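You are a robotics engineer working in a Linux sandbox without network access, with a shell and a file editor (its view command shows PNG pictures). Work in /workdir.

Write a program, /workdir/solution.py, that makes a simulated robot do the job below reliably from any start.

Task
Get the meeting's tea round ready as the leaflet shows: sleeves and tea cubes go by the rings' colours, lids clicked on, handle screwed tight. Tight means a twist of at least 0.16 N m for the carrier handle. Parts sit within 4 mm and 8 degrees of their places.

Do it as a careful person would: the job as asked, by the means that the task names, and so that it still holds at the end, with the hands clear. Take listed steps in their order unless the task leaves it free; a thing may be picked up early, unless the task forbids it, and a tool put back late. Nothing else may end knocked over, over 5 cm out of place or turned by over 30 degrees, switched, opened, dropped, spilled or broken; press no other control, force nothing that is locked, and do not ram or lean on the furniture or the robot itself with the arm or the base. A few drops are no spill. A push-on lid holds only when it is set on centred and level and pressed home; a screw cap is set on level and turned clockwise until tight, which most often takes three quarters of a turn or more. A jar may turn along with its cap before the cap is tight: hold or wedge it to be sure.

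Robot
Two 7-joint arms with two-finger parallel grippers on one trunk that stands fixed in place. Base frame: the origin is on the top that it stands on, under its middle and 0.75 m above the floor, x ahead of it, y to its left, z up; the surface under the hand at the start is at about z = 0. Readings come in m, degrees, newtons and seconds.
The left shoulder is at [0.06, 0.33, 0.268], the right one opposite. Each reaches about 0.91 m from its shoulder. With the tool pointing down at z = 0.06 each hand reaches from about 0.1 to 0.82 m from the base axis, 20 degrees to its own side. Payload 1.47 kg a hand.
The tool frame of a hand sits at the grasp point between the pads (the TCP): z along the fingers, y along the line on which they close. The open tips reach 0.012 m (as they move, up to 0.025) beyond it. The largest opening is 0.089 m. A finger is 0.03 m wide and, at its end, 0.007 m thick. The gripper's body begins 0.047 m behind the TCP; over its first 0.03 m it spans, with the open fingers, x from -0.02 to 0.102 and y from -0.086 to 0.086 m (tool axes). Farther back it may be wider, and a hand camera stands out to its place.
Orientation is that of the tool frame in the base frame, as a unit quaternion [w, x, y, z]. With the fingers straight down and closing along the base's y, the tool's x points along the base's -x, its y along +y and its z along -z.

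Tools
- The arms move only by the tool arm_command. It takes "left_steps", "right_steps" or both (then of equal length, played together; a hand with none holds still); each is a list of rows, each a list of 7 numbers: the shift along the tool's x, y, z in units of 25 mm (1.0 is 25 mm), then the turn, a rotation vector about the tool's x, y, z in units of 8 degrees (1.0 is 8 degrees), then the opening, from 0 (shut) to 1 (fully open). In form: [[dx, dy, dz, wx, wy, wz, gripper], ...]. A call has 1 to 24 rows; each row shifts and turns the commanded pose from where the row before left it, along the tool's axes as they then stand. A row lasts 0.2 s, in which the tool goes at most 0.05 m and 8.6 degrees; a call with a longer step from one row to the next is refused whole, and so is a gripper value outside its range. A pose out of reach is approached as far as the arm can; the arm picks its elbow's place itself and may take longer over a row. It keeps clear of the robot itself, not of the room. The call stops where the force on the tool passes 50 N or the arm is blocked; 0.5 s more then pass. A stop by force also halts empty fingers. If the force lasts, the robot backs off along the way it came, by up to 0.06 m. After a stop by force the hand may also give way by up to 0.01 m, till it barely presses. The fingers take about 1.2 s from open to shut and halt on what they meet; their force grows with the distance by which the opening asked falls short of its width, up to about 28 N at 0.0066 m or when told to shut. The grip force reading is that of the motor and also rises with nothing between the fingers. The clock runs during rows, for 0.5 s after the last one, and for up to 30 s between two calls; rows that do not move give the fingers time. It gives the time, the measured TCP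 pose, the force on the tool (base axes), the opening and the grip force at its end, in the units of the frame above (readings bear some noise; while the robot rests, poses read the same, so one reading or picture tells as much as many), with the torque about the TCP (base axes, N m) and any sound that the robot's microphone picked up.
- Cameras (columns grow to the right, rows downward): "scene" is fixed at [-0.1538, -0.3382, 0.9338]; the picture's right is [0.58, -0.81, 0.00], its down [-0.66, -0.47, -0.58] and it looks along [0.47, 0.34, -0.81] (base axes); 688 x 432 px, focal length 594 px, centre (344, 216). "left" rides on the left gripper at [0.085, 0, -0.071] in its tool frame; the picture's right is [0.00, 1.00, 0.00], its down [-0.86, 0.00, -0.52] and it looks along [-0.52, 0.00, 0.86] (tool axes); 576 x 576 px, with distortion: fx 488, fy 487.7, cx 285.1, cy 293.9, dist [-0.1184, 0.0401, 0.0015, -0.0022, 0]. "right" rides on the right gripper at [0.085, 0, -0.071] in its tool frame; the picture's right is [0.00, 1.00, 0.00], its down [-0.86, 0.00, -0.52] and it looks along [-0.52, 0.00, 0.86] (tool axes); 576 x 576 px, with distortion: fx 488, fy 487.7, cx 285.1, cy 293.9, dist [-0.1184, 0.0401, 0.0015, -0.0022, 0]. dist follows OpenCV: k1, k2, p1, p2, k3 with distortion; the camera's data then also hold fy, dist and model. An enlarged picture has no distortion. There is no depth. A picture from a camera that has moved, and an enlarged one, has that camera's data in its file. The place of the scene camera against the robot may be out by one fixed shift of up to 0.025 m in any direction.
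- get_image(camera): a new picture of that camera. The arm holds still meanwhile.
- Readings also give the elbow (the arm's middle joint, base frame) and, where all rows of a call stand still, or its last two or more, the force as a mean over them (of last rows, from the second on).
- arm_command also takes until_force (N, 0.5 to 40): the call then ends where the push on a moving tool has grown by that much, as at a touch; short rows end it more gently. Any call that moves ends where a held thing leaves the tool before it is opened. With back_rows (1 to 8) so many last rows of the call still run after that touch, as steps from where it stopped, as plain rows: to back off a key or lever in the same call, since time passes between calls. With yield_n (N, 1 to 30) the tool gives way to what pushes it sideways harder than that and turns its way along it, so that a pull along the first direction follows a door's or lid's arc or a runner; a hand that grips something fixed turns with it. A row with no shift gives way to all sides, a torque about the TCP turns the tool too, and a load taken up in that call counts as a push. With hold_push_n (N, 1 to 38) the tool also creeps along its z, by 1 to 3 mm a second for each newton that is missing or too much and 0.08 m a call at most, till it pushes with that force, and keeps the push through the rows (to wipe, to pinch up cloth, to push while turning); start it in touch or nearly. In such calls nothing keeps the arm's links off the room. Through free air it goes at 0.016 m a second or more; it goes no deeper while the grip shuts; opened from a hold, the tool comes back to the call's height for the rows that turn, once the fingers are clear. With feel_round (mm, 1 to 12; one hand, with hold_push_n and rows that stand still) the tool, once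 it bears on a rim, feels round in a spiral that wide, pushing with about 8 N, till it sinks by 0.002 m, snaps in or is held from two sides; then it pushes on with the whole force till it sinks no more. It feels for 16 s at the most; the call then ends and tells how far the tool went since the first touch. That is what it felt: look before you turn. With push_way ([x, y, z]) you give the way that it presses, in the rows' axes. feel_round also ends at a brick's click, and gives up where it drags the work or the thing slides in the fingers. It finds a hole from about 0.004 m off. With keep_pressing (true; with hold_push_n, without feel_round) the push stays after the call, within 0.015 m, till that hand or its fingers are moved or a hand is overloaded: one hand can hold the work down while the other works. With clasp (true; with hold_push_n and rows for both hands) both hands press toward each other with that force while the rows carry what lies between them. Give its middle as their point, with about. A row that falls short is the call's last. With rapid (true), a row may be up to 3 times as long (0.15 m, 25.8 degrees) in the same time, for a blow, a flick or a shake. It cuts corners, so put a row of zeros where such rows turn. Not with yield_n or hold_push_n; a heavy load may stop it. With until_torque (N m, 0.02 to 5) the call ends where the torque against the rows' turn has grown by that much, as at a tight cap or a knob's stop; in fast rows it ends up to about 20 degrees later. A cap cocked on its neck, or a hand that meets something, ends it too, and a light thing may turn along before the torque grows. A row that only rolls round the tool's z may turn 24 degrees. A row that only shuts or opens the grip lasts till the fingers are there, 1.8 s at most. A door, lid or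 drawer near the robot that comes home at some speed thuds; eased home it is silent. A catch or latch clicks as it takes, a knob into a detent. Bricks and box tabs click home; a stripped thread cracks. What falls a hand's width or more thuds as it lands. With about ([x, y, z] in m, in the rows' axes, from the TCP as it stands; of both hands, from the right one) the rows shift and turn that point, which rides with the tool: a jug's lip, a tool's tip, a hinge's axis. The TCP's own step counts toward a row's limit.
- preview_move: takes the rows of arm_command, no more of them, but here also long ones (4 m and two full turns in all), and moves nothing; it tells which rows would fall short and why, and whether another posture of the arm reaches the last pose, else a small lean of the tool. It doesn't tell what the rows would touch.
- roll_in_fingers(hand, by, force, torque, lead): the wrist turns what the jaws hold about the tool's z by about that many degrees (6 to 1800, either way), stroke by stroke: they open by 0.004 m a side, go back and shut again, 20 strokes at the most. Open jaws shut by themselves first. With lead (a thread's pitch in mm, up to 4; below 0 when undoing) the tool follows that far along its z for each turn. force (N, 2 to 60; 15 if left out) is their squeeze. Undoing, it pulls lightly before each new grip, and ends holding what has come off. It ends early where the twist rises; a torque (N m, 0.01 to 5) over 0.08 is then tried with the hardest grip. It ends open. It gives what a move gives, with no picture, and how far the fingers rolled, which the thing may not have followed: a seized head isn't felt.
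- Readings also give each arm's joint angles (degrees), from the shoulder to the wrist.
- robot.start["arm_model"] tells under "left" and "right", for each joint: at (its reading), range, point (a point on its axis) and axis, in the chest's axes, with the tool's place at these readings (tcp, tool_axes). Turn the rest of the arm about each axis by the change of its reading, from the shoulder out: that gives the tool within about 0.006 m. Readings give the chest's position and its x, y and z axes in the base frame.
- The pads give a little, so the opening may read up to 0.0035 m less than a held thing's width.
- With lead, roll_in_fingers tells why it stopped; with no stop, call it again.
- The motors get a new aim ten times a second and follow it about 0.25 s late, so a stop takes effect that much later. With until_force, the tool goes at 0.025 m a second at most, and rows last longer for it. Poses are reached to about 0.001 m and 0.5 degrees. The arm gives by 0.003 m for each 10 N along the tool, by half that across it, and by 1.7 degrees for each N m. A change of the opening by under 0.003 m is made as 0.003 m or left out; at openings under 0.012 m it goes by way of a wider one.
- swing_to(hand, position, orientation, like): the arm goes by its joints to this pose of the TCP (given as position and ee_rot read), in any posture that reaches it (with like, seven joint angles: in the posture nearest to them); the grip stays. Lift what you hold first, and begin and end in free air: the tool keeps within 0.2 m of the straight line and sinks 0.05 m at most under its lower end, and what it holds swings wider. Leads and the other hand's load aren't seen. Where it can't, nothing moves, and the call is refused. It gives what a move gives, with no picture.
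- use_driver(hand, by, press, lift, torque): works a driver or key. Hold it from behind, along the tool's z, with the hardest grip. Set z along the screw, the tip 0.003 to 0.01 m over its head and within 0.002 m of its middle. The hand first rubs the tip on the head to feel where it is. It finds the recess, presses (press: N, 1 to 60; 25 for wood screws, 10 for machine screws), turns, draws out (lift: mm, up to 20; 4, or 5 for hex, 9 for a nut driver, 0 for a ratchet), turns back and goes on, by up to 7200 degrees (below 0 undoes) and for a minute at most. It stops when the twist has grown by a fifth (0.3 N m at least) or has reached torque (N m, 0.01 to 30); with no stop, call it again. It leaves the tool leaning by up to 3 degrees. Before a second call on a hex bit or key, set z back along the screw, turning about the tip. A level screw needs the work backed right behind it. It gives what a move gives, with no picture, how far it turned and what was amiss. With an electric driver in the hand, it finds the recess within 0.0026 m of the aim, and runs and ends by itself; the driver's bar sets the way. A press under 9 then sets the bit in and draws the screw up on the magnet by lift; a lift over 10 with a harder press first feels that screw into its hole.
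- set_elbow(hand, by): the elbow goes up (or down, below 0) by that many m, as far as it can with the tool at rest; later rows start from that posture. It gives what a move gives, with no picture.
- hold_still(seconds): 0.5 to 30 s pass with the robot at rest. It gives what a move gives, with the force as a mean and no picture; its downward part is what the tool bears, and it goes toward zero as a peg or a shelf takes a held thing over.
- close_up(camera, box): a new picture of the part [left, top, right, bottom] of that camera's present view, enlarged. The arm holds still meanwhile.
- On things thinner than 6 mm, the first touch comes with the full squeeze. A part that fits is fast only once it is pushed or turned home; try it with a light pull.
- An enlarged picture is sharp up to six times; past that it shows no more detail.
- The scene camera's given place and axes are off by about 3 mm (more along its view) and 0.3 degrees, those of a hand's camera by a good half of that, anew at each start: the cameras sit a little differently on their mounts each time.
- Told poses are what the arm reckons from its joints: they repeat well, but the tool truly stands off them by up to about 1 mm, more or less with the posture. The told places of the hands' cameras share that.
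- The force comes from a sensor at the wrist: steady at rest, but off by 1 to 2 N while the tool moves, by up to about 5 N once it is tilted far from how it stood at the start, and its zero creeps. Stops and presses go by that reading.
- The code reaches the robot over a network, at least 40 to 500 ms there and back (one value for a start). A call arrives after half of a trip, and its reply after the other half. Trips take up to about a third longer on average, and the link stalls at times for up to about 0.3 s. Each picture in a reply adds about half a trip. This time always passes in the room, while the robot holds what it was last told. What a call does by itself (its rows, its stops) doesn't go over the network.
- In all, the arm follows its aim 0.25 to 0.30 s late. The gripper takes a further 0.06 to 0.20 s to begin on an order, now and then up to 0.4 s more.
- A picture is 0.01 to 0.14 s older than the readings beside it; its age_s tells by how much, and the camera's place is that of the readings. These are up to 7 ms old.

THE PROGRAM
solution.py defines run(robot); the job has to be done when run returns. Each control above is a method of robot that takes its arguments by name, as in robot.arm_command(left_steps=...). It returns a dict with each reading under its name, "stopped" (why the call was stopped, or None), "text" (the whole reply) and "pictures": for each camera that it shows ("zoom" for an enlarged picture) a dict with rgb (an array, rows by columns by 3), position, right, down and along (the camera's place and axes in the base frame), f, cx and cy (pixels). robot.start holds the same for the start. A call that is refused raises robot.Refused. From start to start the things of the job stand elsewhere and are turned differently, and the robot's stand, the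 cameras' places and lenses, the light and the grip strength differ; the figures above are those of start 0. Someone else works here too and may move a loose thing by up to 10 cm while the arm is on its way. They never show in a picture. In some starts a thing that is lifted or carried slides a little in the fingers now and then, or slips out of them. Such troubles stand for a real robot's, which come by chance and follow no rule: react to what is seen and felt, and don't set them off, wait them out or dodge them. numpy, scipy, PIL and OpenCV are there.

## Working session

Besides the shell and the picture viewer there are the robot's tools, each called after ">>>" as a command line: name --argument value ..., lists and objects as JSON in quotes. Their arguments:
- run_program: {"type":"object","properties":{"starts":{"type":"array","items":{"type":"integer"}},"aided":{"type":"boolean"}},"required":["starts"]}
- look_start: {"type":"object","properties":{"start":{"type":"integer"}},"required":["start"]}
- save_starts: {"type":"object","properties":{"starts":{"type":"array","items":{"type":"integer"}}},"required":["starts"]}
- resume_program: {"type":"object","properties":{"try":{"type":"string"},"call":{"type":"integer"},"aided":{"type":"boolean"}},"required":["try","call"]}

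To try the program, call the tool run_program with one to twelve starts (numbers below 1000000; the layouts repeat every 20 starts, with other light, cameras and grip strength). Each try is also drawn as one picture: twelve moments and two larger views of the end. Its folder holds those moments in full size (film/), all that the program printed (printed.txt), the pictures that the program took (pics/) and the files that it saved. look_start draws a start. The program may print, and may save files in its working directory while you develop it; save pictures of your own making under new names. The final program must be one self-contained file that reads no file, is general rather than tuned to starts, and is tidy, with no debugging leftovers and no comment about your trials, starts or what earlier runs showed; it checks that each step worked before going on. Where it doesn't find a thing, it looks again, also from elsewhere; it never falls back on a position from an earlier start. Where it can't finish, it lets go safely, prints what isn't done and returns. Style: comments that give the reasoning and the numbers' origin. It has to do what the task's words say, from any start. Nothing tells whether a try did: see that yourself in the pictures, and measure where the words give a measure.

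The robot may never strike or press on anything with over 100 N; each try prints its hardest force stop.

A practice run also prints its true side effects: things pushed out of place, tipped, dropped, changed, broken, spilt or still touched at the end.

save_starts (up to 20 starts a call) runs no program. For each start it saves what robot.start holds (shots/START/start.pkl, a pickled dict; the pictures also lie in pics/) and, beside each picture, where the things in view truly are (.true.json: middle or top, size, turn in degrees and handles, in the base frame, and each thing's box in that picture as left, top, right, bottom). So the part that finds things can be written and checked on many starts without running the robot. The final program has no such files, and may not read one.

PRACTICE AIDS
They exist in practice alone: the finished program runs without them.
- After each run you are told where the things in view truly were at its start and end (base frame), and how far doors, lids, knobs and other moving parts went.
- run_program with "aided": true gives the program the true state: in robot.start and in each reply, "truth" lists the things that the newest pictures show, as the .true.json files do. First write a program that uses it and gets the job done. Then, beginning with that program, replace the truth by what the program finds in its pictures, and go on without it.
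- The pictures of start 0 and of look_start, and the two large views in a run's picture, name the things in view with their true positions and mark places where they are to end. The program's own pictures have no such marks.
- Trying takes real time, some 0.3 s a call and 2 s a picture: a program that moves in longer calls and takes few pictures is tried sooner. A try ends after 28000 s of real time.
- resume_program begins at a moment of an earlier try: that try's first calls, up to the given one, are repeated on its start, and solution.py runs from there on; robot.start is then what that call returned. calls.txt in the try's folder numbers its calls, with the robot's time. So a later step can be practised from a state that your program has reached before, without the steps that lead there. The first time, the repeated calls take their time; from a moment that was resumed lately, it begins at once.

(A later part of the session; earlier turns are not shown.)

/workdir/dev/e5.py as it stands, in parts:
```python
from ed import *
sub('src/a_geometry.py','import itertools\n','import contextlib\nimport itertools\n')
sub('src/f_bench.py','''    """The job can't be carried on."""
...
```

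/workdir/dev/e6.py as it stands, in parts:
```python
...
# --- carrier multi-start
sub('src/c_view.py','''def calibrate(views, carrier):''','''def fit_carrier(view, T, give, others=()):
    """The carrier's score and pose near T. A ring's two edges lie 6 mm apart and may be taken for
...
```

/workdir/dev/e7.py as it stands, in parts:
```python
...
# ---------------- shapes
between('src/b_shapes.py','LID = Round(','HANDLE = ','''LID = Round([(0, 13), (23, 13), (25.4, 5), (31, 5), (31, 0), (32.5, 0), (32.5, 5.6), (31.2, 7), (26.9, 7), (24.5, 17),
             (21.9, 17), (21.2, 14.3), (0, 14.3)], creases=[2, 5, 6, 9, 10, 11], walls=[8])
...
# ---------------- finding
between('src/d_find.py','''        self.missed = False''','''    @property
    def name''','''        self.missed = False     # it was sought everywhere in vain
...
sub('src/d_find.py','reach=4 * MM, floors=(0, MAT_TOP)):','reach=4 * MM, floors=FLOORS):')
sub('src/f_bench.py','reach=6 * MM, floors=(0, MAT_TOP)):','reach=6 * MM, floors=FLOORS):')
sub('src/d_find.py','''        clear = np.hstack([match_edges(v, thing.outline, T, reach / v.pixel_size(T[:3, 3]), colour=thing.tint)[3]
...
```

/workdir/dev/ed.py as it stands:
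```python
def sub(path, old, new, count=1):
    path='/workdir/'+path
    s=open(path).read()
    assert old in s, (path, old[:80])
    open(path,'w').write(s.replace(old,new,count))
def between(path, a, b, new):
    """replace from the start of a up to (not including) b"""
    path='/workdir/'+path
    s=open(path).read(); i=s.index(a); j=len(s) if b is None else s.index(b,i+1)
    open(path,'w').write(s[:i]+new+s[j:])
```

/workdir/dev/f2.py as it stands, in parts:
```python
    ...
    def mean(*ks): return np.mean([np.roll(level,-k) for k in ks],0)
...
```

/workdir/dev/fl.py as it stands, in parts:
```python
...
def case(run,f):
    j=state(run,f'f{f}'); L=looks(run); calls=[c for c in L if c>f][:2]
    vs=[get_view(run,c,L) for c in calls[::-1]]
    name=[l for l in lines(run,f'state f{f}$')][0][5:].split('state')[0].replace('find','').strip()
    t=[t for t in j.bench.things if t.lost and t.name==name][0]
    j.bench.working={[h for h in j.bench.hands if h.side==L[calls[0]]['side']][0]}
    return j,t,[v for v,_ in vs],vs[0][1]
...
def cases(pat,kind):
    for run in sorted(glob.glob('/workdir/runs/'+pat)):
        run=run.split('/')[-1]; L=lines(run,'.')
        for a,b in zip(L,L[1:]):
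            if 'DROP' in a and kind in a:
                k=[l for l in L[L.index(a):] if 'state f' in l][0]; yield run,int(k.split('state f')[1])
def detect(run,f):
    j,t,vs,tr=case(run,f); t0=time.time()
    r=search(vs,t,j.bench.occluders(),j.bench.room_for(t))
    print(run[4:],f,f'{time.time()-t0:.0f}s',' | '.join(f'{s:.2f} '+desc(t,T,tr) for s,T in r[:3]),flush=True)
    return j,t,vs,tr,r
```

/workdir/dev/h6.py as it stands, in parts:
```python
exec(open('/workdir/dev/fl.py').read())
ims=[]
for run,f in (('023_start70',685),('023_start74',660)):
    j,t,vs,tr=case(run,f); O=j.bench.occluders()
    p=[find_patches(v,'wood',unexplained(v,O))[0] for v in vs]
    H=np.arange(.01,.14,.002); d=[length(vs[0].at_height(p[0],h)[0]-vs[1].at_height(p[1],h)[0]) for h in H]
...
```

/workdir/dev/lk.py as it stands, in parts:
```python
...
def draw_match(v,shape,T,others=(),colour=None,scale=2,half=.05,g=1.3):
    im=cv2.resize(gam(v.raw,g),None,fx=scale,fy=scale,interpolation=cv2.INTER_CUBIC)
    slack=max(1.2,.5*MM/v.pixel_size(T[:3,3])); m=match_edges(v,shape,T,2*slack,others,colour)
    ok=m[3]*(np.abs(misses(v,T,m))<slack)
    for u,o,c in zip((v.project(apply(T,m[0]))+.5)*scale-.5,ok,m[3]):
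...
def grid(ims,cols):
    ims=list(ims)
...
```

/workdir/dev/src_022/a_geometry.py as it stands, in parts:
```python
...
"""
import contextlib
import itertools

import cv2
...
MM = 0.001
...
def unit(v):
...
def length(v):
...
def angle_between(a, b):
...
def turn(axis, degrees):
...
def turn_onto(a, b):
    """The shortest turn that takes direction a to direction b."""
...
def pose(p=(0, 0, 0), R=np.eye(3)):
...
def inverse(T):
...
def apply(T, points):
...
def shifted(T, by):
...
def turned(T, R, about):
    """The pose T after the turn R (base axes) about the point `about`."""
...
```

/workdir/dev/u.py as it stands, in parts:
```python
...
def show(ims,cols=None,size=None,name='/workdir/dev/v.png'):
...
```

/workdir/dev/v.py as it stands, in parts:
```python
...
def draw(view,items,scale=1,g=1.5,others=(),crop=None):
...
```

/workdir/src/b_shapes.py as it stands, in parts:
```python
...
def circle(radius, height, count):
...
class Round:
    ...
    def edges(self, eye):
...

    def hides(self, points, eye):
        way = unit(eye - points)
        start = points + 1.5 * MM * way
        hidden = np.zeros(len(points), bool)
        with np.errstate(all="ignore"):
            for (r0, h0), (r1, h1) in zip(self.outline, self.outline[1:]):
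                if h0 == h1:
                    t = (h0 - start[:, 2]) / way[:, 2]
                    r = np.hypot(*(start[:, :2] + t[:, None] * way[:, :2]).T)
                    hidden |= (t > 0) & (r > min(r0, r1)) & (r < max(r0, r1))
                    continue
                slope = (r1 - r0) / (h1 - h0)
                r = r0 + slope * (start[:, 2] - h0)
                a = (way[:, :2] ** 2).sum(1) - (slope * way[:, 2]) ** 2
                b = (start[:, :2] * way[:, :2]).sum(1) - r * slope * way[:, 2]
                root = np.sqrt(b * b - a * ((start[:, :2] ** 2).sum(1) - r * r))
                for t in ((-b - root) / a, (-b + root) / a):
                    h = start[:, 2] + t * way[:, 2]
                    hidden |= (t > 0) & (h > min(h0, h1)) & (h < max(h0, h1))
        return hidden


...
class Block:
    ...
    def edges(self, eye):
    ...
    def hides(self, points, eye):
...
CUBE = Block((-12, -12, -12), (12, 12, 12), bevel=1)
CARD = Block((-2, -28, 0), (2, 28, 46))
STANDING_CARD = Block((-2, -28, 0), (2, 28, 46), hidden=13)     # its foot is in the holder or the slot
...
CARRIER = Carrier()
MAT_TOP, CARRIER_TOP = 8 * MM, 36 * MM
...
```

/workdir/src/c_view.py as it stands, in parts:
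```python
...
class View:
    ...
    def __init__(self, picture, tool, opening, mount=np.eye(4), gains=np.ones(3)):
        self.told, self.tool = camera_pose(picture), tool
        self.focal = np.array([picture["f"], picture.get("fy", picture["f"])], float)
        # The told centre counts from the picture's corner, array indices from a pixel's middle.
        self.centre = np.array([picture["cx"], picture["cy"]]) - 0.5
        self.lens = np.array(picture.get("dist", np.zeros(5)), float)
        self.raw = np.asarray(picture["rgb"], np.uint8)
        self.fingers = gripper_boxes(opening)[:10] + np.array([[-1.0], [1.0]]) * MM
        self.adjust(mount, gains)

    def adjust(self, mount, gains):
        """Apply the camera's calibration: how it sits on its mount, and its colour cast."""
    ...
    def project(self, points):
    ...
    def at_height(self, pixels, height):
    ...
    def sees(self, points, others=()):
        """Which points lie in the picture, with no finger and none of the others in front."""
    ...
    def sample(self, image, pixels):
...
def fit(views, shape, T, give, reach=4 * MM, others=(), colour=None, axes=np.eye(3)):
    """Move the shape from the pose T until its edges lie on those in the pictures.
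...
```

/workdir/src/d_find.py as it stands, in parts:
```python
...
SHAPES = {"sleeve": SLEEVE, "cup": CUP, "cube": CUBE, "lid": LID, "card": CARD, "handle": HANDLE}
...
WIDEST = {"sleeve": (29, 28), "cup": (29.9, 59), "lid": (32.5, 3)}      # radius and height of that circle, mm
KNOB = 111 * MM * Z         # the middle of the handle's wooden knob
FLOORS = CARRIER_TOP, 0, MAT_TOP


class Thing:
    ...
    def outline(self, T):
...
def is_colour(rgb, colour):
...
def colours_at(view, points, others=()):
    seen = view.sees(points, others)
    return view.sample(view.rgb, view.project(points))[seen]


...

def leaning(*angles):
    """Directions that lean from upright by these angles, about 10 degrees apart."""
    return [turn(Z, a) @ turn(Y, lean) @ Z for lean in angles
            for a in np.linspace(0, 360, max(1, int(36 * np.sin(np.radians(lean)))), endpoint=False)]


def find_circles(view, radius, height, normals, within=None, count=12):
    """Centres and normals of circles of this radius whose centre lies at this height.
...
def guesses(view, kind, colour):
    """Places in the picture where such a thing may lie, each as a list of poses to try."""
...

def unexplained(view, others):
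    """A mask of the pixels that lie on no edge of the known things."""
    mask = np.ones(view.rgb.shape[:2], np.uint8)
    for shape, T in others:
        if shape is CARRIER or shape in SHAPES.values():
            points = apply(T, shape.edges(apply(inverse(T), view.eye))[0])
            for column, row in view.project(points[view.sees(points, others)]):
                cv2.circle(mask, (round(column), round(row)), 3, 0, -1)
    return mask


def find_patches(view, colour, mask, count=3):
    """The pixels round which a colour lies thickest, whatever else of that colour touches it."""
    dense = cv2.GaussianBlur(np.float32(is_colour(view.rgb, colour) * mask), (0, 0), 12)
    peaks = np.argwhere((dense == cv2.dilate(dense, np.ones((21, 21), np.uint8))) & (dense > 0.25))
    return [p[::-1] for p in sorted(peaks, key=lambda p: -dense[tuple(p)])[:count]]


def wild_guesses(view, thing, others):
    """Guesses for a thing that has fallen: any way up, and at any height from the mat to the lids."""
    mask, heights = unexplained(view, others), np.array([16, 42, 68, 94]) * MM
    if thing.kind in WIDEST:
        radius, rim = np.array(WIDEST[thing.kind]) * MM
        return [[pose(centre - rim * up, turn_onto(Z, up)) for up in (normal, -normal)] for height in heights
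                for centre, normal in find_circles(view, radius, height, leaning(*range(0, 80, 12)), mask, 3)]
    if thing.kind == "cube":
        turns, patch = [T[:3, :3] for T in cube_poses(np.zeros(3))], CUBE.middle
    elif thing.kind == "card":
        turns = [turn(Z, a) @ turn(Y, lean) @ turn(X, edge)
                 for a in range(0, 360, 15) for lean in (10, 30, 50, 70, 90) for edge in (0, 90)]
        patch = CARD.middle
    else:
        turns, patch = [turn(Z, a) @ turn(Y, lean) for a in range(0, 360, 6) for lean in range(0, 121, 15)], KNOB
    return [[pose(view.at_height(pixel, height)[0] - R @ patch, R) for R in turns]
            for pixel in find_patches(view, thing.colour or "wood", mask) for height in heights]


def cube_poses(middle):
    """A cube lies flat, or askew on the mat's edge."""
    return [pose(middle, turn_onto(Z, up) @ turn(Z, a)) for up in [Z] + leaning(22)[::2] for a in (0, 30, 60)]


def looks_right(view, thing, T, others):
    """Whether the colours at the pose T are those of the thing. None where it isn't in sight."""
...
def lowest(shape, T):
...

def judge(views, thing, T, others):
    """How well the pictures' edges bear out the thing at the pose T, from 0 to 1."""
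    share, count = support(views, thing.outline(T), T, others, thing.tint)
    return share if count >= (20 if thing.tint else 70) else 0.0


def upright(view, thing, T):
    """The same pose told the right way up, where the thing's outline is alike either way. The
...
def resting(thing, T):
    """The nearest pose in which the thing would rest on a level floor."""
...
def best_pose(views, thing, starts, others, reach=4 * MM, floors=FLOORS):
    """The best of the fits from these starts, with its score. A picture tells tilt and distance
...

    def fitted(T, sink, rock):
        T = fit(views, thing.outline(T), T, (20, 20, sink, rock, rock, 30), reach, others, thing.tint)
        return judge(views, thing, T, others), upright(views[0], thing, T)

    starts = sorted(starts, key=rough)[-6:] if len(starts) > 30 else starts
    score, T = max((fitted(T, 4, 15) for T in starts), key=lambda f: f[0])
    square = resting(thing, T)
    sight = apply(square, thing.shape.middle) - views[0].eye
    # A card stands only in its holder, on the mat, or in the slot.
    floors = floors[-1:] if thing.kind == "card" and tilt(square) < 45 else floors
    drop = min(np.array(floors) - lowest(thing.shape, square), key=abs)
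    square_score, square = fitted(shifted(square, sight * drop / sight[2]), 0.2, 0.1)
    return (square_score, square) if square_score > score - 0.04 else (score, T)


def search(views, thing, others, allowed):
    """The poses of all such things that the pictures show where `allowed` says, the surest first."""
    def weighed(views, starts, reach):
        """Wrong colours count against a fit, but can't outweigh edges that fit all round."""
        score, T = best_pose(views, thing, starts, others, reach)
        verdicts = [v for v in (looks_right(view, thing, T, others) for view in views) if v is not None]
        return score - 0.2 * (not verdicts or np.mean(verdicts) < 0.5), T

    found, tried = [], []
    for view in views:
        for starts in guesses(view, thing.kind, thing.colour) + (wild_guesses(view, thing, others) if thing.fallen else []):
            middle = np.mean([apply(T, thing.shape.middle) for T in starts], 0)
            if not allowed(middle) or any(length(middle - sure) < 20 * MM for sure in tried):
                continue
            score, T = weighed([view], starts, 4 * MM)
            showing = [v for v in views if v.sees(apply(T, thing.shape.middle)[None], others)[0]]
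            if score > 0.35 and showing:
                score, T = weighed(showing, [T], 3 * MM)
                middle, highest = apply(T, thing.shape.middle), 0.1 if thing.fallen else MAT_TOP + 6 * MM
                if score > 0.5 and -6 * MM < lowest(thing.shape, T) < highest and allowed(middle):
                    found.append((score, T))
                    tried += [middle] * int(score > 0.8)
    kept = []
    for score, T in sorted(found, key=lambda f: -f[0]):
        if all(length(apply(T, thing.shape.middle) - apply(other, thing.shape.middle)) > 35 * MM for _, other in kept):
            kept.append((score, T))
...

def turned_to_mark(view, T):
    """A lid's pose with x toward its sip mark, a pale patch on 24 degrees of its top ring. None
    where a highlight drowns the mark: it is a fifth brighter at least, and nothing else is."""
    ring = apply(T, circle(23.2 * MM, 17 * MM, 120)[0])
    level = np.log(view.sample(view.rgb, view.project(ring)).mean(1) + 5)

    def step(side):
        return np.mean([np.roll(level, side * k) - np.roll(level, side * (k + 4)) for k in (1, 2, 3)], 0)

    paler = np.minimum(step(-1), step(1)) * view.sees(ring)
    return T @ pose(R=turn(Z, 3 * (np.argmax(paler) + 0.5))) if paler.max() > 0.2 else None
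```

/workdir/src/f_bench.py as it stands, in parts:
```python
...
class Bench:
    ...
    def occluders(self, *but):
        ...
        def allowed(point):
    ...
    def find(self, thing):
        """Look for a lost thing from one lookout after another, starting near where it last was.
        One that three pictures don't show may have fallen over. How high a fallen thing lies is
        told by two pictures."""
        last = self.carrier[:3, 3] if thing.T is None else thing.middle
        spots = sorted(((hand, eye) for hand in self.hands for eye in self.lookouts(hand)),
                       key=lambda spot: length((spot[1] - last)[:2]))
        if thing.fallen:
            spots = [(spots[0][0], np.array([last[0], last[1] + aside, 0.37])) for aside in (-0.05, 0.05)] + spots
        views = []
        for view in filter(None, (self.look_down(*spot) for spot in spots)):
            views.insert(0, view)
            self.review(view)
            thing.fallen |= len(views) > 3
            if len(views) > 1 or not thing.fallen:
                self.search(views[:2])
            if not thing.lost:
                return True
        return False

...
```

View /workdir/dev/v.png

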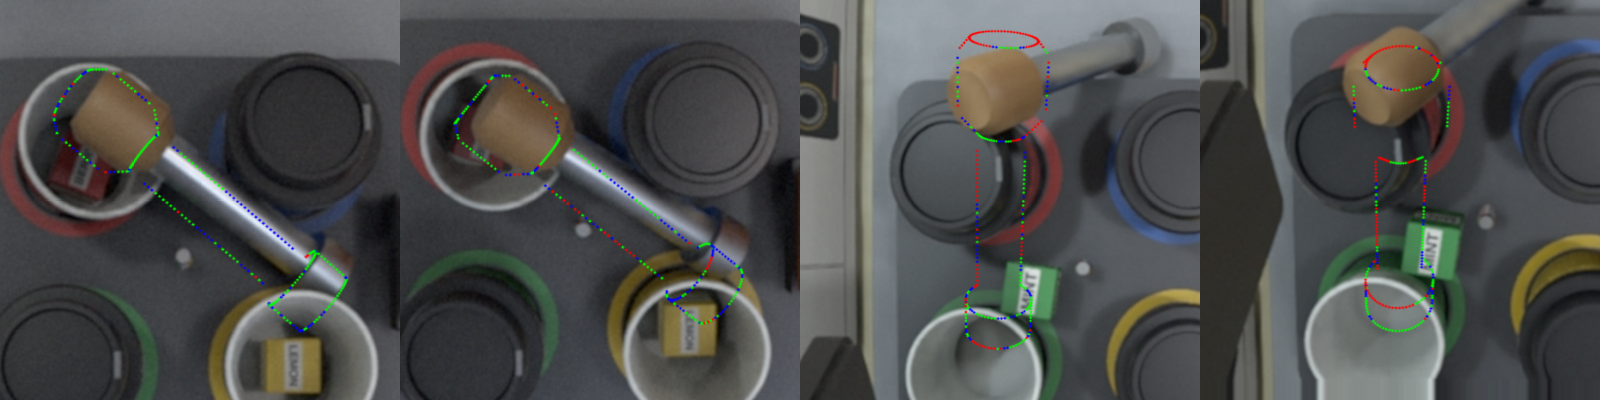

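```bash
cd /workdir/dev && cat > h7.py <<'E'
exec(open('/workdir/dev/fl.py').read())
ims=[]
for run,f,k in (('023_start70',685,(410,103,85)),('023_start74',660,(412,-24,100))):
    j,t,vs,tr=case(run,f)
    for v in vs:
        c=v.project(np.array(k)*MM); hsv=cv2.cvtColor(np.float32(v.rgb),cv2.COLOR_RGB2HSV)
        cut=lambda a:cv2.resize(cv2.getRectSubPix(np.uint8(a),(120,120),tuple(map(float,c))),(240,240))
        ims+=[cut(gam(v.raw,1.4)),cut(np.repeat(is_colour(v.rgb,'wood')[...,None]*255,3,2)),cut(np.repeat(hsv[...,1:2]*255,3,2))]
grid(ims,6)
E
python3 h7.py
```

```text
(no output)
```

View /workdir/dev/v.png

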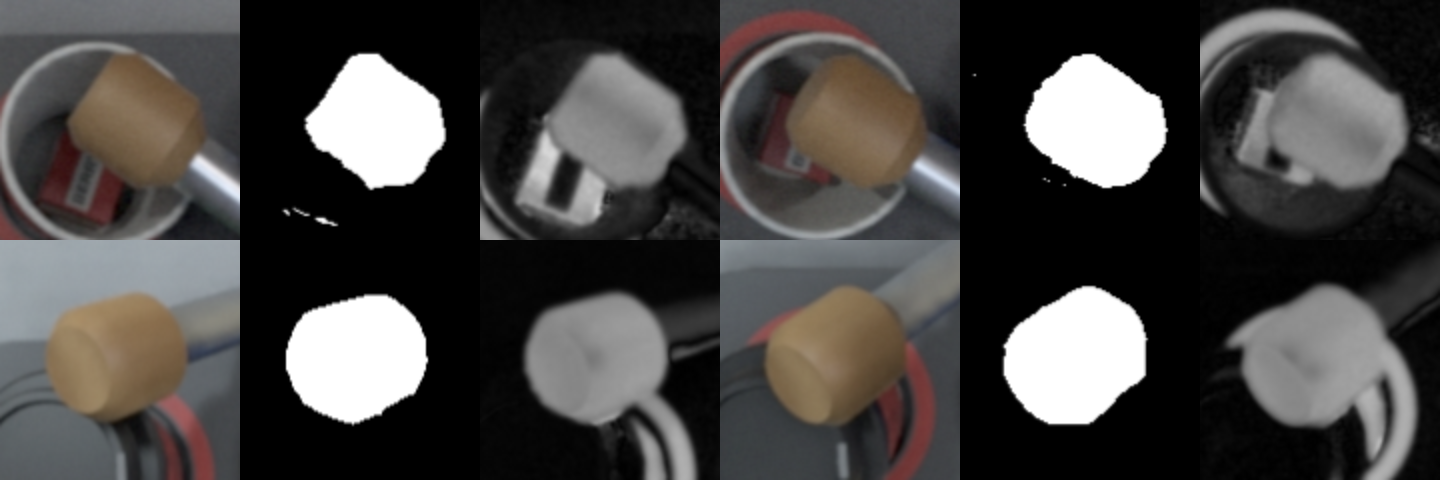

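```bash
cd /workdir/dev && sed -i "s/find_patches(v,'wood',unexplained(v,O))/find_patches(v,'wood',1)/" h6.py && python3 h6.py
```

```text
knob [0.4046 0.1042 0.086 ] 0.0006519907698128935
1053 7.222231388092041
[0.89, 0.59, 0.89, 0.51, 0.58, 0.55, 0.56, 0.58, 0.54, 0.62, 0.45, 0.49, 0.55, 0.44, 0.46, 0.5, 0.49, 0.56, 0.52, 0.45]
[0.58, 0.49, 0.56, 0.47, 0.58, 0.48, 0.5, 0.51, 0.51, 0.54, 0.47, 0.49, 0.47, 0.58, 0.5, 0.52, 0.44, 0.55, 0.5, 0.45]
[365, 127, 75] t78 0.04890921578914216
knob [ 0.4129 -0.0246  0.1   ] 0.0006788061494651817
1053 6.971864700317383
[0.92, 0.65, 0.93, 0.59, 0.45, 0.6, 0.4, 0.4, 0.4, 0.4, 0.42, 0.35, 0.4, 0.92, 0.39, 0.24, 0.37, 0.43, 0.39, 0.43]
[0.92, 0.93, 0.59, 0.47, 0.65, 0.92, 0.41, 0.46, 0.6, 0.4, 0.4, 0.53, 0.4, 0.49, 0.42, 0.37, 0.38, 0.37, 0.43, 0.44]
[387, -44, 64] t42 0.007868309892021879
```

View /workdir/dev/v.png

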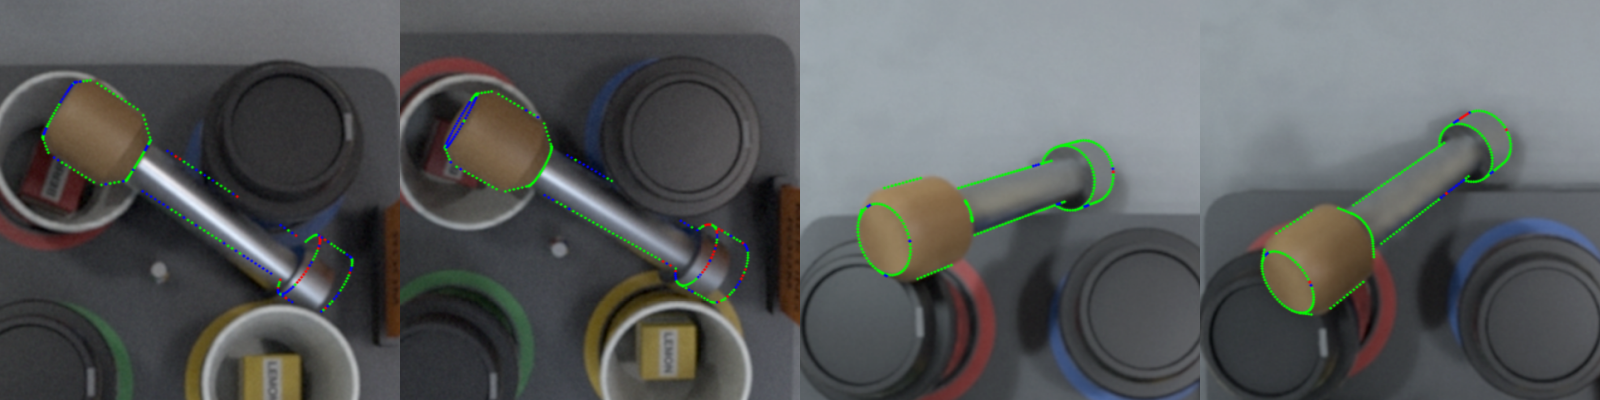

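```bash
cd /workdir/dev && cat > e8.py <<'E'
from ed import *
sub('src/a_geometry.py','import contextlib\n','import contextlib\nimport copy\n')
sub('src/c_view.py','''        self.adjust(mount, gains)

    def adjust''','''        self.counted = np.ones(self.raw.shape[:2], np.uint8)        # the pixels whose edges count
        self.adjust(mount, gains)

    def adjust''')
sub('src/c_view.py','''    seen = view.sees(points, others)
    local, points''','''    seen = view.sees(points, others) & (view.sample(view.counted, view.project(points))[:, 0] > 0)
    local, points''')
between('src/d_find.py','def unexplained(view','def cube_poses','''def unexplained(view, others):
    """The view without the edges of the known things."""
    view = copy.copy(view)
    view.counted = view.counted.copy()
    for shape, T in others:
        if shape is CARRIER or shape in SHAPES.values():
            points = apply(T, shape.edges(apply(inverse(T), view.eye))[0])
            for column, row in view.project(points[view.sees(points, others)]):
                cv2.circle(view.counted, (round(column), round(row)), 3, 0, -1)
    return view


def fallen_rounds(view, thing):
    """Guesses for a sleeve, cup or lid that lies anyhow. An ellipse in a picture may be a circle
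    that leans toward the eye or away from it, and either face may show."""
    radius, rim = np.array(WIDEST[thing.kind]) * MM
    for height in HEIGHTS:
        for centre, normal in find_circles(view, radius, height, leaning(*range(0, 80, 12)), view.counted, 3):
            normals = normal, turn(centre - view.eye, 180) @ normal
            yield [view], [pose(centre - rim * up, turn_onto(Z, up)) for n in normals for up in (n, -n)]


def fallen_patches(view, views, thing):
    """Guesses for a cube, card or handle that lies anyhow, where its colour lies thickest. How
    far off that is, the other picture tells if it shows the colour too."""
    def thickness(v):
        # Leaving out the known edges parts a cube from a ring of its colour that it touches.
        coloured = is_colour(v.rgb, thing.colour or "wood") * (v.counted if thing.kind == "cube" else 1)
        return cv2.GaussianBlur(np.float32(coloured), (0, 0), 12)

    if thing.kind == "cube":
        patch, turns = CUBE.middle, [turn_onto(Z, up) @ turn(Z, a) for up in leaning(0, 20, 40) for a in (0, 30, 60)]
    elif thing.kind == "card":
        patch, turns = CARD.middle, [turn(Z, a) @ turn(Y, lean) @ turn(X, edge) for a in range(0, 360, 15)
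                                     for lean in (0, 25, 50, 70, 90) for edge in (0, 90)]
    else:
        patch, turns = KNOB, [turn_onto(Z, up) for up in leaning(*range(0, 121, 6), apart=5)]
    thick = thickness(view)
    peaks = np.argwhere((thick == cv2.dilate(thick, np.ones((21, 21), np.uint8))) & (thick > 0.2))
    for row, column in sorted(peaks, key=lambda p: -thick[tuple(p)])[:2]:
        line = np.vstack([view.at_height([column, row], h * MM) for h in range(8, 150, 2)])
        agreed = sum((v.sample(thickness(v), v.project(line))[:, 0] for v in views if v is not view), np.zeros(1))
        spots = [line[agreed.argmax()]] if agreed.max() > 0.2 else [view.at_height([column, row], h)[0] for h in HEIGHTS]
        for spot in spots:
            yield views if len(spots) == 1 else [view], [pose(spot - R @ patch, R) for R in turns]


''')
sub('src/d_find.py','''def leaning(*angles):
    """Directions that lean from upright by these angles, about 10 degrees apart."""
    return [turn(Z, a) @ turn(Y, lean) @ Z for lean in angles
            for a in np.linspace(0, 360, max(1, int(36 * np.sin(np.radians(lean)))), endpoint=False)]''','''def leaning(*angles, apart=10):
    """Directions that lean from upright by these angles, about so many degrees apart."""
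    return [turn(Z, a) @ turn(Y, lean) @ Z for lean in angles
            for a in np.linspace(0, 360, max(1, int(360 / apart * np.sin(np.radians(lean)))), endpoint=False)]''')
sub('src/d_find.py','''FLOORS = CARRIER_TOP, 0, MAT_TOP
''','''FLOORS = 0, MAT_TOP, CARRIER_TOP
HEIGHTS = np.array([16, 42, 68, 94]) * MM       # at which a fallen thing is sought: from the mat to the lids
''')
between('src/d_find.py','    def fitted(T, sink, rock):','def turned_to_mark','''    def fitted(T, sink, rock):
        T = fit(views, thing.outline(T), T, (20, 20, sink, rock, rock, 30), reach, others, thing.tint)
        # Among all the ways in which a fallen thing might lean, one is apt to fit by chance.
        odd = thing.fallen and angle_between(T[:3, 2], resting(thing, upright(views[0], thing, T))[:3, 2]) > 15
        return judge(views, thing, T, others) - 0.1 * odd, upright(views[0], thing, T)

    starts = sorted(starts, key=rough)[-12 if thing.fallen else -6:] if len(starts) > 30 else starts
    score, T = max((fitted(T, 4, 15) for T in starts), key=lambda f: f[0])
    square = resting(thing, T)
    sight = apply(square, thing.shape.middle) - views[0].eye
    # A card stands only in its holder, on the mat, or in the slot.
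    floors = [floor for floor in floors if floor > 0 or thing.outline(square) is not STANDING_CARD]
    drop = min(np.array(floors) - lowest(thing.shape, square), key=abs)
    square_score, square = fitted(shifted(square, sight * drop / sight[2]), 0.2, 0.1)
    return (square_score, square) if square_score > score - 0.04 else (score, T)


def search(views, thing, others, allowed):
    """The poses of all such things that the pictures show where `allowed` says, the surest first."""
    def weighed(views, starts, reach):
        """Wrong colours count against a fit, but can't outweigh edges that fit all round."""
        score, T = best_pose(views, thing, starts, others, reach)
        verdicts = [v for v in (looks_right(view, thing, T, others) for view in views) if v is not None]
        return score - 0.2 * (not verdicts or np.mean(verdicts) < 0.5), T

    views = [unexplained(view, others) for view in views] if thing.fallen else views
    leads = [([view], starts) for view in views for starts in guesses(view, thing.kind, thing.colour)]
    for view in views * thing.fallen:
        leads += fallen_rounds(view, thing) if thing.kind in WIDEST else fallen_patches(view, views, thing)
    found, sure = [], []
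    for witnesses, starts in leads:
        middle = np.mean([apply(T, thing.shape.middle) for T in starts], 0)
        if not allowed(middle) or any(length(middle - other) < 20 * MM for other in sure):
            continue
        score, T = weighed(witnesses, starts, 4 * MM)
        showing = [v for v in views if v.sees(apply(T, thing.shape.middle)[None], others)[0]]
        if score > 0.35 and showing:
            score, T = weighed(showing, [T], 3 * MM)
            middle, highest = apply(T, thing.shape.middle), 0.1 if thing.fallen else MAT_TOP + 6 * MM
            if score > 0.5 and -6 * MM < lowest(thing.shape, T) < highest and allowed(middle):
                found.append((score, T))
                sure += [middle] * int(score > 0.8)
    kept = []
    for score, T in sorted(found, key=lambda f: -f[0]):
        if all(length(apply(T, thing.shape.middle) - apply(other, thing.shape.middle)) > 35 * MM for _, other in kept):
            kept.append((score, T))
    return kept


''')
sub('src/d_find.py','''        odd = thing.fallen and angle_between(T[:3, 2], resting(thing, upright(views[0], thing, T))[:3, 2]) > 15
        return judge(views, thing, T, others) - 0.1 * odd, upright(views[0], thing, T)
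''','''        odd = thing.fallen and angle_between(T[:3, 2], resting(thing, T)[:3, 2]) > 15
        return judge(views, thing, T, others) - 0.1 * odd, T
''')
sub('src/d_find.py','''        T = fit(views, thing.outline(T), T, (20, 20, sink, rock, rock, 30), reach, others, thing.tint)
''','''        T = fit(views, thing.outline(T), T, (20, 20, sink, rock, rock, 30), reach, others, thing.tint)
        T = upright(views[0], thing, T)
''')
E
python3 e8.py && cat > h8.py <<'E'
exec(open('/workdir/dev/fl.py').read())
for kind in sys.argv[2:]:
    for run,f in cases(sys.argv[1],kind): detect(run,f)
E
(python3 h8.py '023*' handle card > /tmp/a.txt 2>&1 &) ; timeout 560 python3 h8.py '023*' lid | sed 's/start//; s/, /,/g'; cat /tmp/a.txt | sed 's/start//; s/, /,/g'
```

```text
61 461 12s 0.81 [329,272,16] t180 d1 tt180
61 493 11s 0.86 [335,-29,10] t10 d284 tt12 | 0.64 [333,260,11] t166 d15 tt180
61 545 9s 0.91 [477,-136,16] t0 d1 tt0
61 606 10s 0.91 [446,229,16] t0 d1 tt0
64 421 9s 0.95 [326,-264,16] t0 d171 tt0 | 0.56 [254,32,17] t0 d373 tt0 | 0.55 [145,-317,64] t147 d316 tt0
64 484 9s 0.97 [443,-143,16] t180 d2 tt180
64 507 9s 0.94 [334,60,80] t9 d1 tt9 | 0.64 [432,-130,35] t155 d26 tt180 | 0.57 [335,58,44] t180 d37 tt9
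64 562 10s 0.95 [444,145,16] t180 d1 tt180 | 0.58 [439,-134,44] t177 d30 tt180
67 461 10s 0.99 [342,-94,16] t0 d312 tt8 | 0.54 [434,-2,45] t0 d365 tt8 | 0.54 [338,-5,47] t177 d394 tt8
67 499 9s 0.94 [472,-191,16] t0 d2 tt0 | 0.57 [330,2,46] t5 d242 tt0 | 0.52 [445,81,45] t180 d276 tt0
67 552 11s 0.73 [338,136,70] t60 d2 tt60 | 0.57 [336,6,40] t178 d101 tt0
67 581 11s 0.91 [457,189,17] t180 d2 tt180 | 0.55 [434,104,44] t8 d92 tt180
70 466 10s 0.87 [342,322,16] t180 d1 tt180
70 497 8s 0.97 [347,-95,16] t0 d179 tt0 | 0.51 [436,116,47] t12 d228 tt180
70 553 10s 0.83 [442,-34,16] t180 d1 tt180 | 0.55 [353,313,41] t123 d28 tt180
70 577 11s 0.89 [451,368,17] t0 d1 tt0
71 456 9s 0.93 [349,-178,16] t0 d160 tt0
71 515 8s 0.87 [451,-256,17] t0 d1 tt0
71 578 9s 0.60 [341,165,8] t180 d25 tt32 | 0.51 [343,165,46] t174 d13 tt32
71 632 9s 0.82 [449,184,16] t180 d1 tt180
74 406 10s 0.92 [341,232,17] t0 d1 tt0 | 0.50 [345,98,44] t166 d136 tt0
74 462 8s 
74 500 7s 0.94 [320,-258,16] t0 d139 tt0
74 559 7s 0.96 [431,-83,16] t0 d1 tt0
61 771 35s 0.81 [390,-12,39] t72
64 678 32s 0.94 [311,-215,71] t0
67 738 31s 0.94 [206,-25,19] t93 | 0.59 [203,144,19] t96
70 685 33s 0.81 [368,128,70] t71
71 699 28s 0.87 [459,58,47] t94
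74 660 30s 0.82 [387,-44,64] t42
61 663 2s 0.92 [280,97,84] t90 d25 tt3
64 586 2s 1.00 [282,1,59] t0 d1 tt0
67 645 0s 0.89 [221,101,32] t11 d2 tt4
70 626 2s 0.80 [275,157,72] t91 d13 tt4
71 652 2s 0.78 [238,81,10] t90 d14 tt80
74 615 3s 0.81 [284,51,67] t94 d8 tt5 | 0.79 [283,44,114] t91 d56 tt5
```

```bash
cd /workdir/dev && cat > h9.py <<'E'
exec(open('/workdir/dev/fl.py').read())
ims=[]
for run,f,m in (('023_start71',578,(341,165,33)),('023_start74',462,(431,153,41)),('023_start71',652,(245,81,14)),('023_start61',663,(283,100,59))):
    j,t,vs,tr,r=detect(run,f); O=j.bench.occluders()
    print([ (u['centre'],u['tilt'],u['yaw']) for u in tr if length(np.array(u['centre'])-np.array(m)*MM)<.03])
    for v in vs:
        ims.append(cv2.resize(draw_match(v,t.shape,r[0][1],O,t.tint,half=.06),(400,400)) if r else cv2.resize(draw(v,[],3,1.5,crop=(np.array(m)*MM,.06)),(400,400)))
grid(ims,4)
E
python3 h9.py
```

```text
start71 578 10s 0.60 [341, 165, 8] t180 d25 tt32 | 0.51 [343, 165, 46] t174 d13 tt32
[([0.34, 0.167, 0.033], 32, -90.0)]
start74 462 7s 
[([0.432, 0.153, 0.041], 58, -58.0)]
start71 652 3s 0.78 [238, 81, 10] t90 d14 tt80
[([0.251, 0.08, 0.014], 80, -90.0)]
start61 663 1s 0.92 [280, 97, 84] t90 d25 tt3
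[([0.281, 0.1, 0.059], 3, -90.0)]
```

View /workdir/dev/v.png

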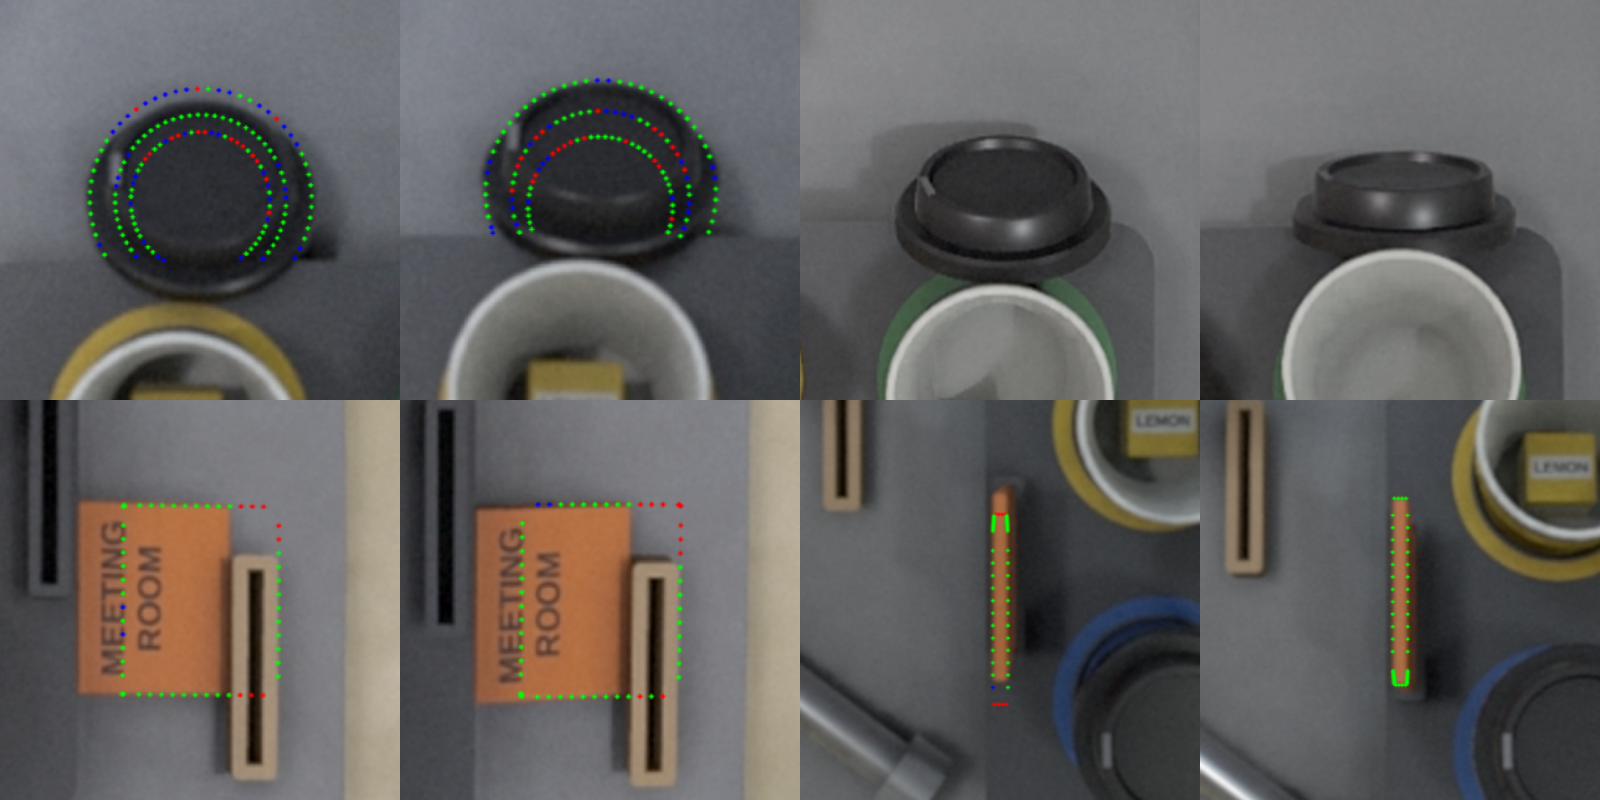

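```bash
cd /workdir/dev && cat > e9.py <<'E'
from ed import *
sub('src/b_shapes.py','''    def hides(self, points, eye):
        return self.BODY.hides(points + 1.5 * MM * unit(eye - points), eye)
''','''    def hides(self, points, eye):
        return self.BODY.hides(points + 1.5 * MM * unit(eye - points), eye)

    def buries(self, points):
        """Whether any of the points lies well inside it."""
        inside = points[((points > self.BODY.low + 4 * MM) & (points < self.BODY.high - 4 * MM)).all(1)]
        return bool((np.linalg.norm((inside[:, None] - self.WELLS)[..., :2], axis=2).min(1) > self.RING[0]).any())
''')
between('src/d_find.py','    def thickness(v):','    thick = thickness','''    def thickness(v):
        # Leaving out the known edges parts a cube from a ring of its colour that it touches.
        coloured = is_colour(v.rgb, thing.colour or "wood") * (v.counted if thing.kind == "cube" else 1)
        return cv2.GaussianBlur(np.float32(coloured), (0, 0), 25 if thing.kind == "card" else 12)

    if thing.kind == "cube":
        patch, turns = CUBE.middle, [turn_onto(Z, up) @ turn(Z, a) for up in leaning(0, 20, 40) for a in (0, 30, 60)]
    elif thing.kind == "card":
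        leans = [turn(Y, a) for a in (0, 25, 50, 70, 90)] + [turn(Y, a) @ turn(X, 90) for a in (50, 70)]
        patch, turns = CARD.middle, [turn(Z, a) @ lean for a in range(0, 360, 15) for lean in leans]
    else:
        patch, turns = KNOB, [turn_onto(Z, up) for up in leaning(*range(0, 121, 6), apart=5)]
''')
sub('src/d_find.py','(thick > 0.2))','(thick > 0.06))')
sub('src/d_find.py','if agreed.max() > 0.2 else','if agreed.max() > 0.06 else')
sub('src/d_find.py','view.counted, 3):','view.counted, 4):')
sub('src/d_find.py','''def judge(views, thing, T, others):
    """How well the pictures' edges bear out the thing at the pose T, from 0 to 1."""
''','''def judge(views, thing, T, others):
    """How well the pictures' edges bear out the thing at the pose T, from 0 to 1."""
    if any(shape is CARRIER and shape.buries(apply(inverse(S) @ T, thing.shape.skin)) for shape, S in others):
        return 0.0
''')
between('src/d_find.py','        if score > 0.35 and showing:','    kept = []','''        if score < 0.35 or not showing:
            continue
        score, T = weighed(showing, [T], 3 * MM)
        for _ in range(2):
            if thing.fallen and 0.35 < score < 0.78:
                score, T = weighed(showing, shaken(thing.shape, T), 3 * MM)
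        least, highest = (0.64, 0.1) if thing.fallen else (0.5, MAT_TOP + 6 * MM)
        middle = apply(T, thing.shape.middle)
        if score > least and -6 * MM < lowest(thing.shape, T) < highest and allowed(middle):
            found.append((score, T))
            sure += [middle] * int(score > 0.8)
''')
sub('src/d_find.py','''def search(views, thing, others, allowed):''','''def shaken(shape, T):
    """T and poses round it, to free a fit that has caught on a wrong edge."""
    middle = apply(T, shape.middle)
    return ([T] + [shifted(T, side * by * MM) for by in (4 * X, 4 * Y, 10 * Z) for side in (-1, 1)]
            + [turned(T, turn(axis, angle), middle) for axis in (X, Y) for angle in (-12, 12)])


def search(views, thing, others, allowed):''')
sub('src/f_bench.py','''            spots = [(spots[0][0], np.array([last[0], last[1] + aside, 0.37])) for aside in (-0.05, 0.05)] + spots
''','''            hand = spots[0][0]
            spots = [(hand, np.r_[last[:2] + (aside, hand.sign * aside), 0.37]) for aside in (0.05, -0.05)] + spots
''')
E
python3 e9.py; (python3 h8.py '023*' card cube > /tmp/a.txt 2>&1 &) ; timeout 570 python3 h8.py '023*' lid | sed 's/start//; s/, /,/g' | awk '$3+0>19 || $4<0.8 || NF>8'; cat /tmp/a.txt | sed 's/start//; s/, /,/g'
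```

```text
61 461 34s 0.81 [329,272,16] t180 d1 tt180
61 493 30s 0.94 [335,-29,16] t0 d284 tt12 | 0.66 [333,260,12] t166 d15 tt180
61 606 21s 0.91 [446,229,16] t0 d1 tt0
64 421 22s 0.95 [326,-264,16] t0 d171 tt0
64 507 25s 0.82 [334,59,71] t6 d10 tt9 | 0.64 [433,-131,35] t152 d25 tt180
64 562 27s 0.95 [444,145,16] t180 d1 tt180 | 0.65 [440,-134,47] t174 d32 tt180
67 461 33s 0.99 [342,-94,16] t0 d312 tt8
67 499 28s 0.94 [472,-191,16] t0 d2 tt0
67 552 28s 0.82 [278,-89,35] t172 d183 tt0 | 0.75 [338,136,69] t60 d2 tt60
67 581 29s 0.91 [457,189,17] t180 d2 tt180
70 466 30s 0.87 [342,322,16] t180 d1 tt180
70 497 24s 0.97 [347,-95,16] t0 d179 tt0 | 0.64 [460,-216,43] t173 d29 tt0
70 553 31s 0.84 [442,-34,16] t180 d1 tt180 | 0.65 [354,305,44] t166 d34 tt180
70 577 30s 0.89 [451,368,17] t0 d1 tt0
71 456 22s 0.94 [349,-178,16] t0 d160 tt0
71 515 22s 0.88 [451,-256,17] t0 d1 tt0
71 578 27s 
71 632 24s 0.81 [449,184,14] t10 d3 tt180
74 406 36s 0.92 [341,232,17] t0 d1 tt0
61 663 2s 0.91 [280,100,59] t0 d1 tt3
64 586 2s 1.00 [282,1,59] t0 d1 tt0
67 645 1s 0.89 [221,101,32] t11 d2 tt4
70 626 1s 0.91 [276,162,62] t15 d5 tt4
71 652 3s 0.92 [255,80,14] t78 d4 tt80
74 615 2s 0.91 [282,52,59] t5 d2 tt5
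61 257 6s 0.94 [355,-52,20] t0 d2 tt90
61 303 4s 0.87 [286,217,19] t8 d2 tt90
61 361 7s 0.94 [287,32,48] t0 d1 tt90
61 415 4s 0.83 [249,281,20] t0 d2 tt0
64 254 5s 
64 290 5s 0.94 [295,-67,48] t0 d1 tt90
64 351 2s 0.96 [389,-32,48] t0 d2 tt90
64 375 6s 0.97 [269,127,19] t5 d2 tt0
67 262 5s 
67 300 4s 0.88 [310,-81,20] t0 d1 tt0
67 344 3s 0.82 [319,190,20] t0 d2 tt0
67 388 6s 0.91 [298,-81,20] t0 d1 tt0 | 0.77 [514,131,58] t25 d305 tt0
70 246 6s 0.79 [434,105,38] t44 d1 tt136
70 281 4s 0.83 [334,286,20] t0 d1 tt180
70 341 5s 
70 377 3s 0.87 [292,17,20] t0 d1 tt180
71 276 4s 0.86 [265,257,20] t0 d1 tt0
71 329 7s 0.98 [336,49,47] t2 d1 tt0
71 373 9s 
71 402 4s 0.86 [229,-153,20] t0 d1 tt90
74 264 2s 0.99 [407,61,49] t3 d2 tt0
74 284 7s 0.90 [295,-86,18] t3 d2 tt180 | 0.65 [517,136,20] t0 d313 tt180
74 328 3s 
74 367 6s 
```

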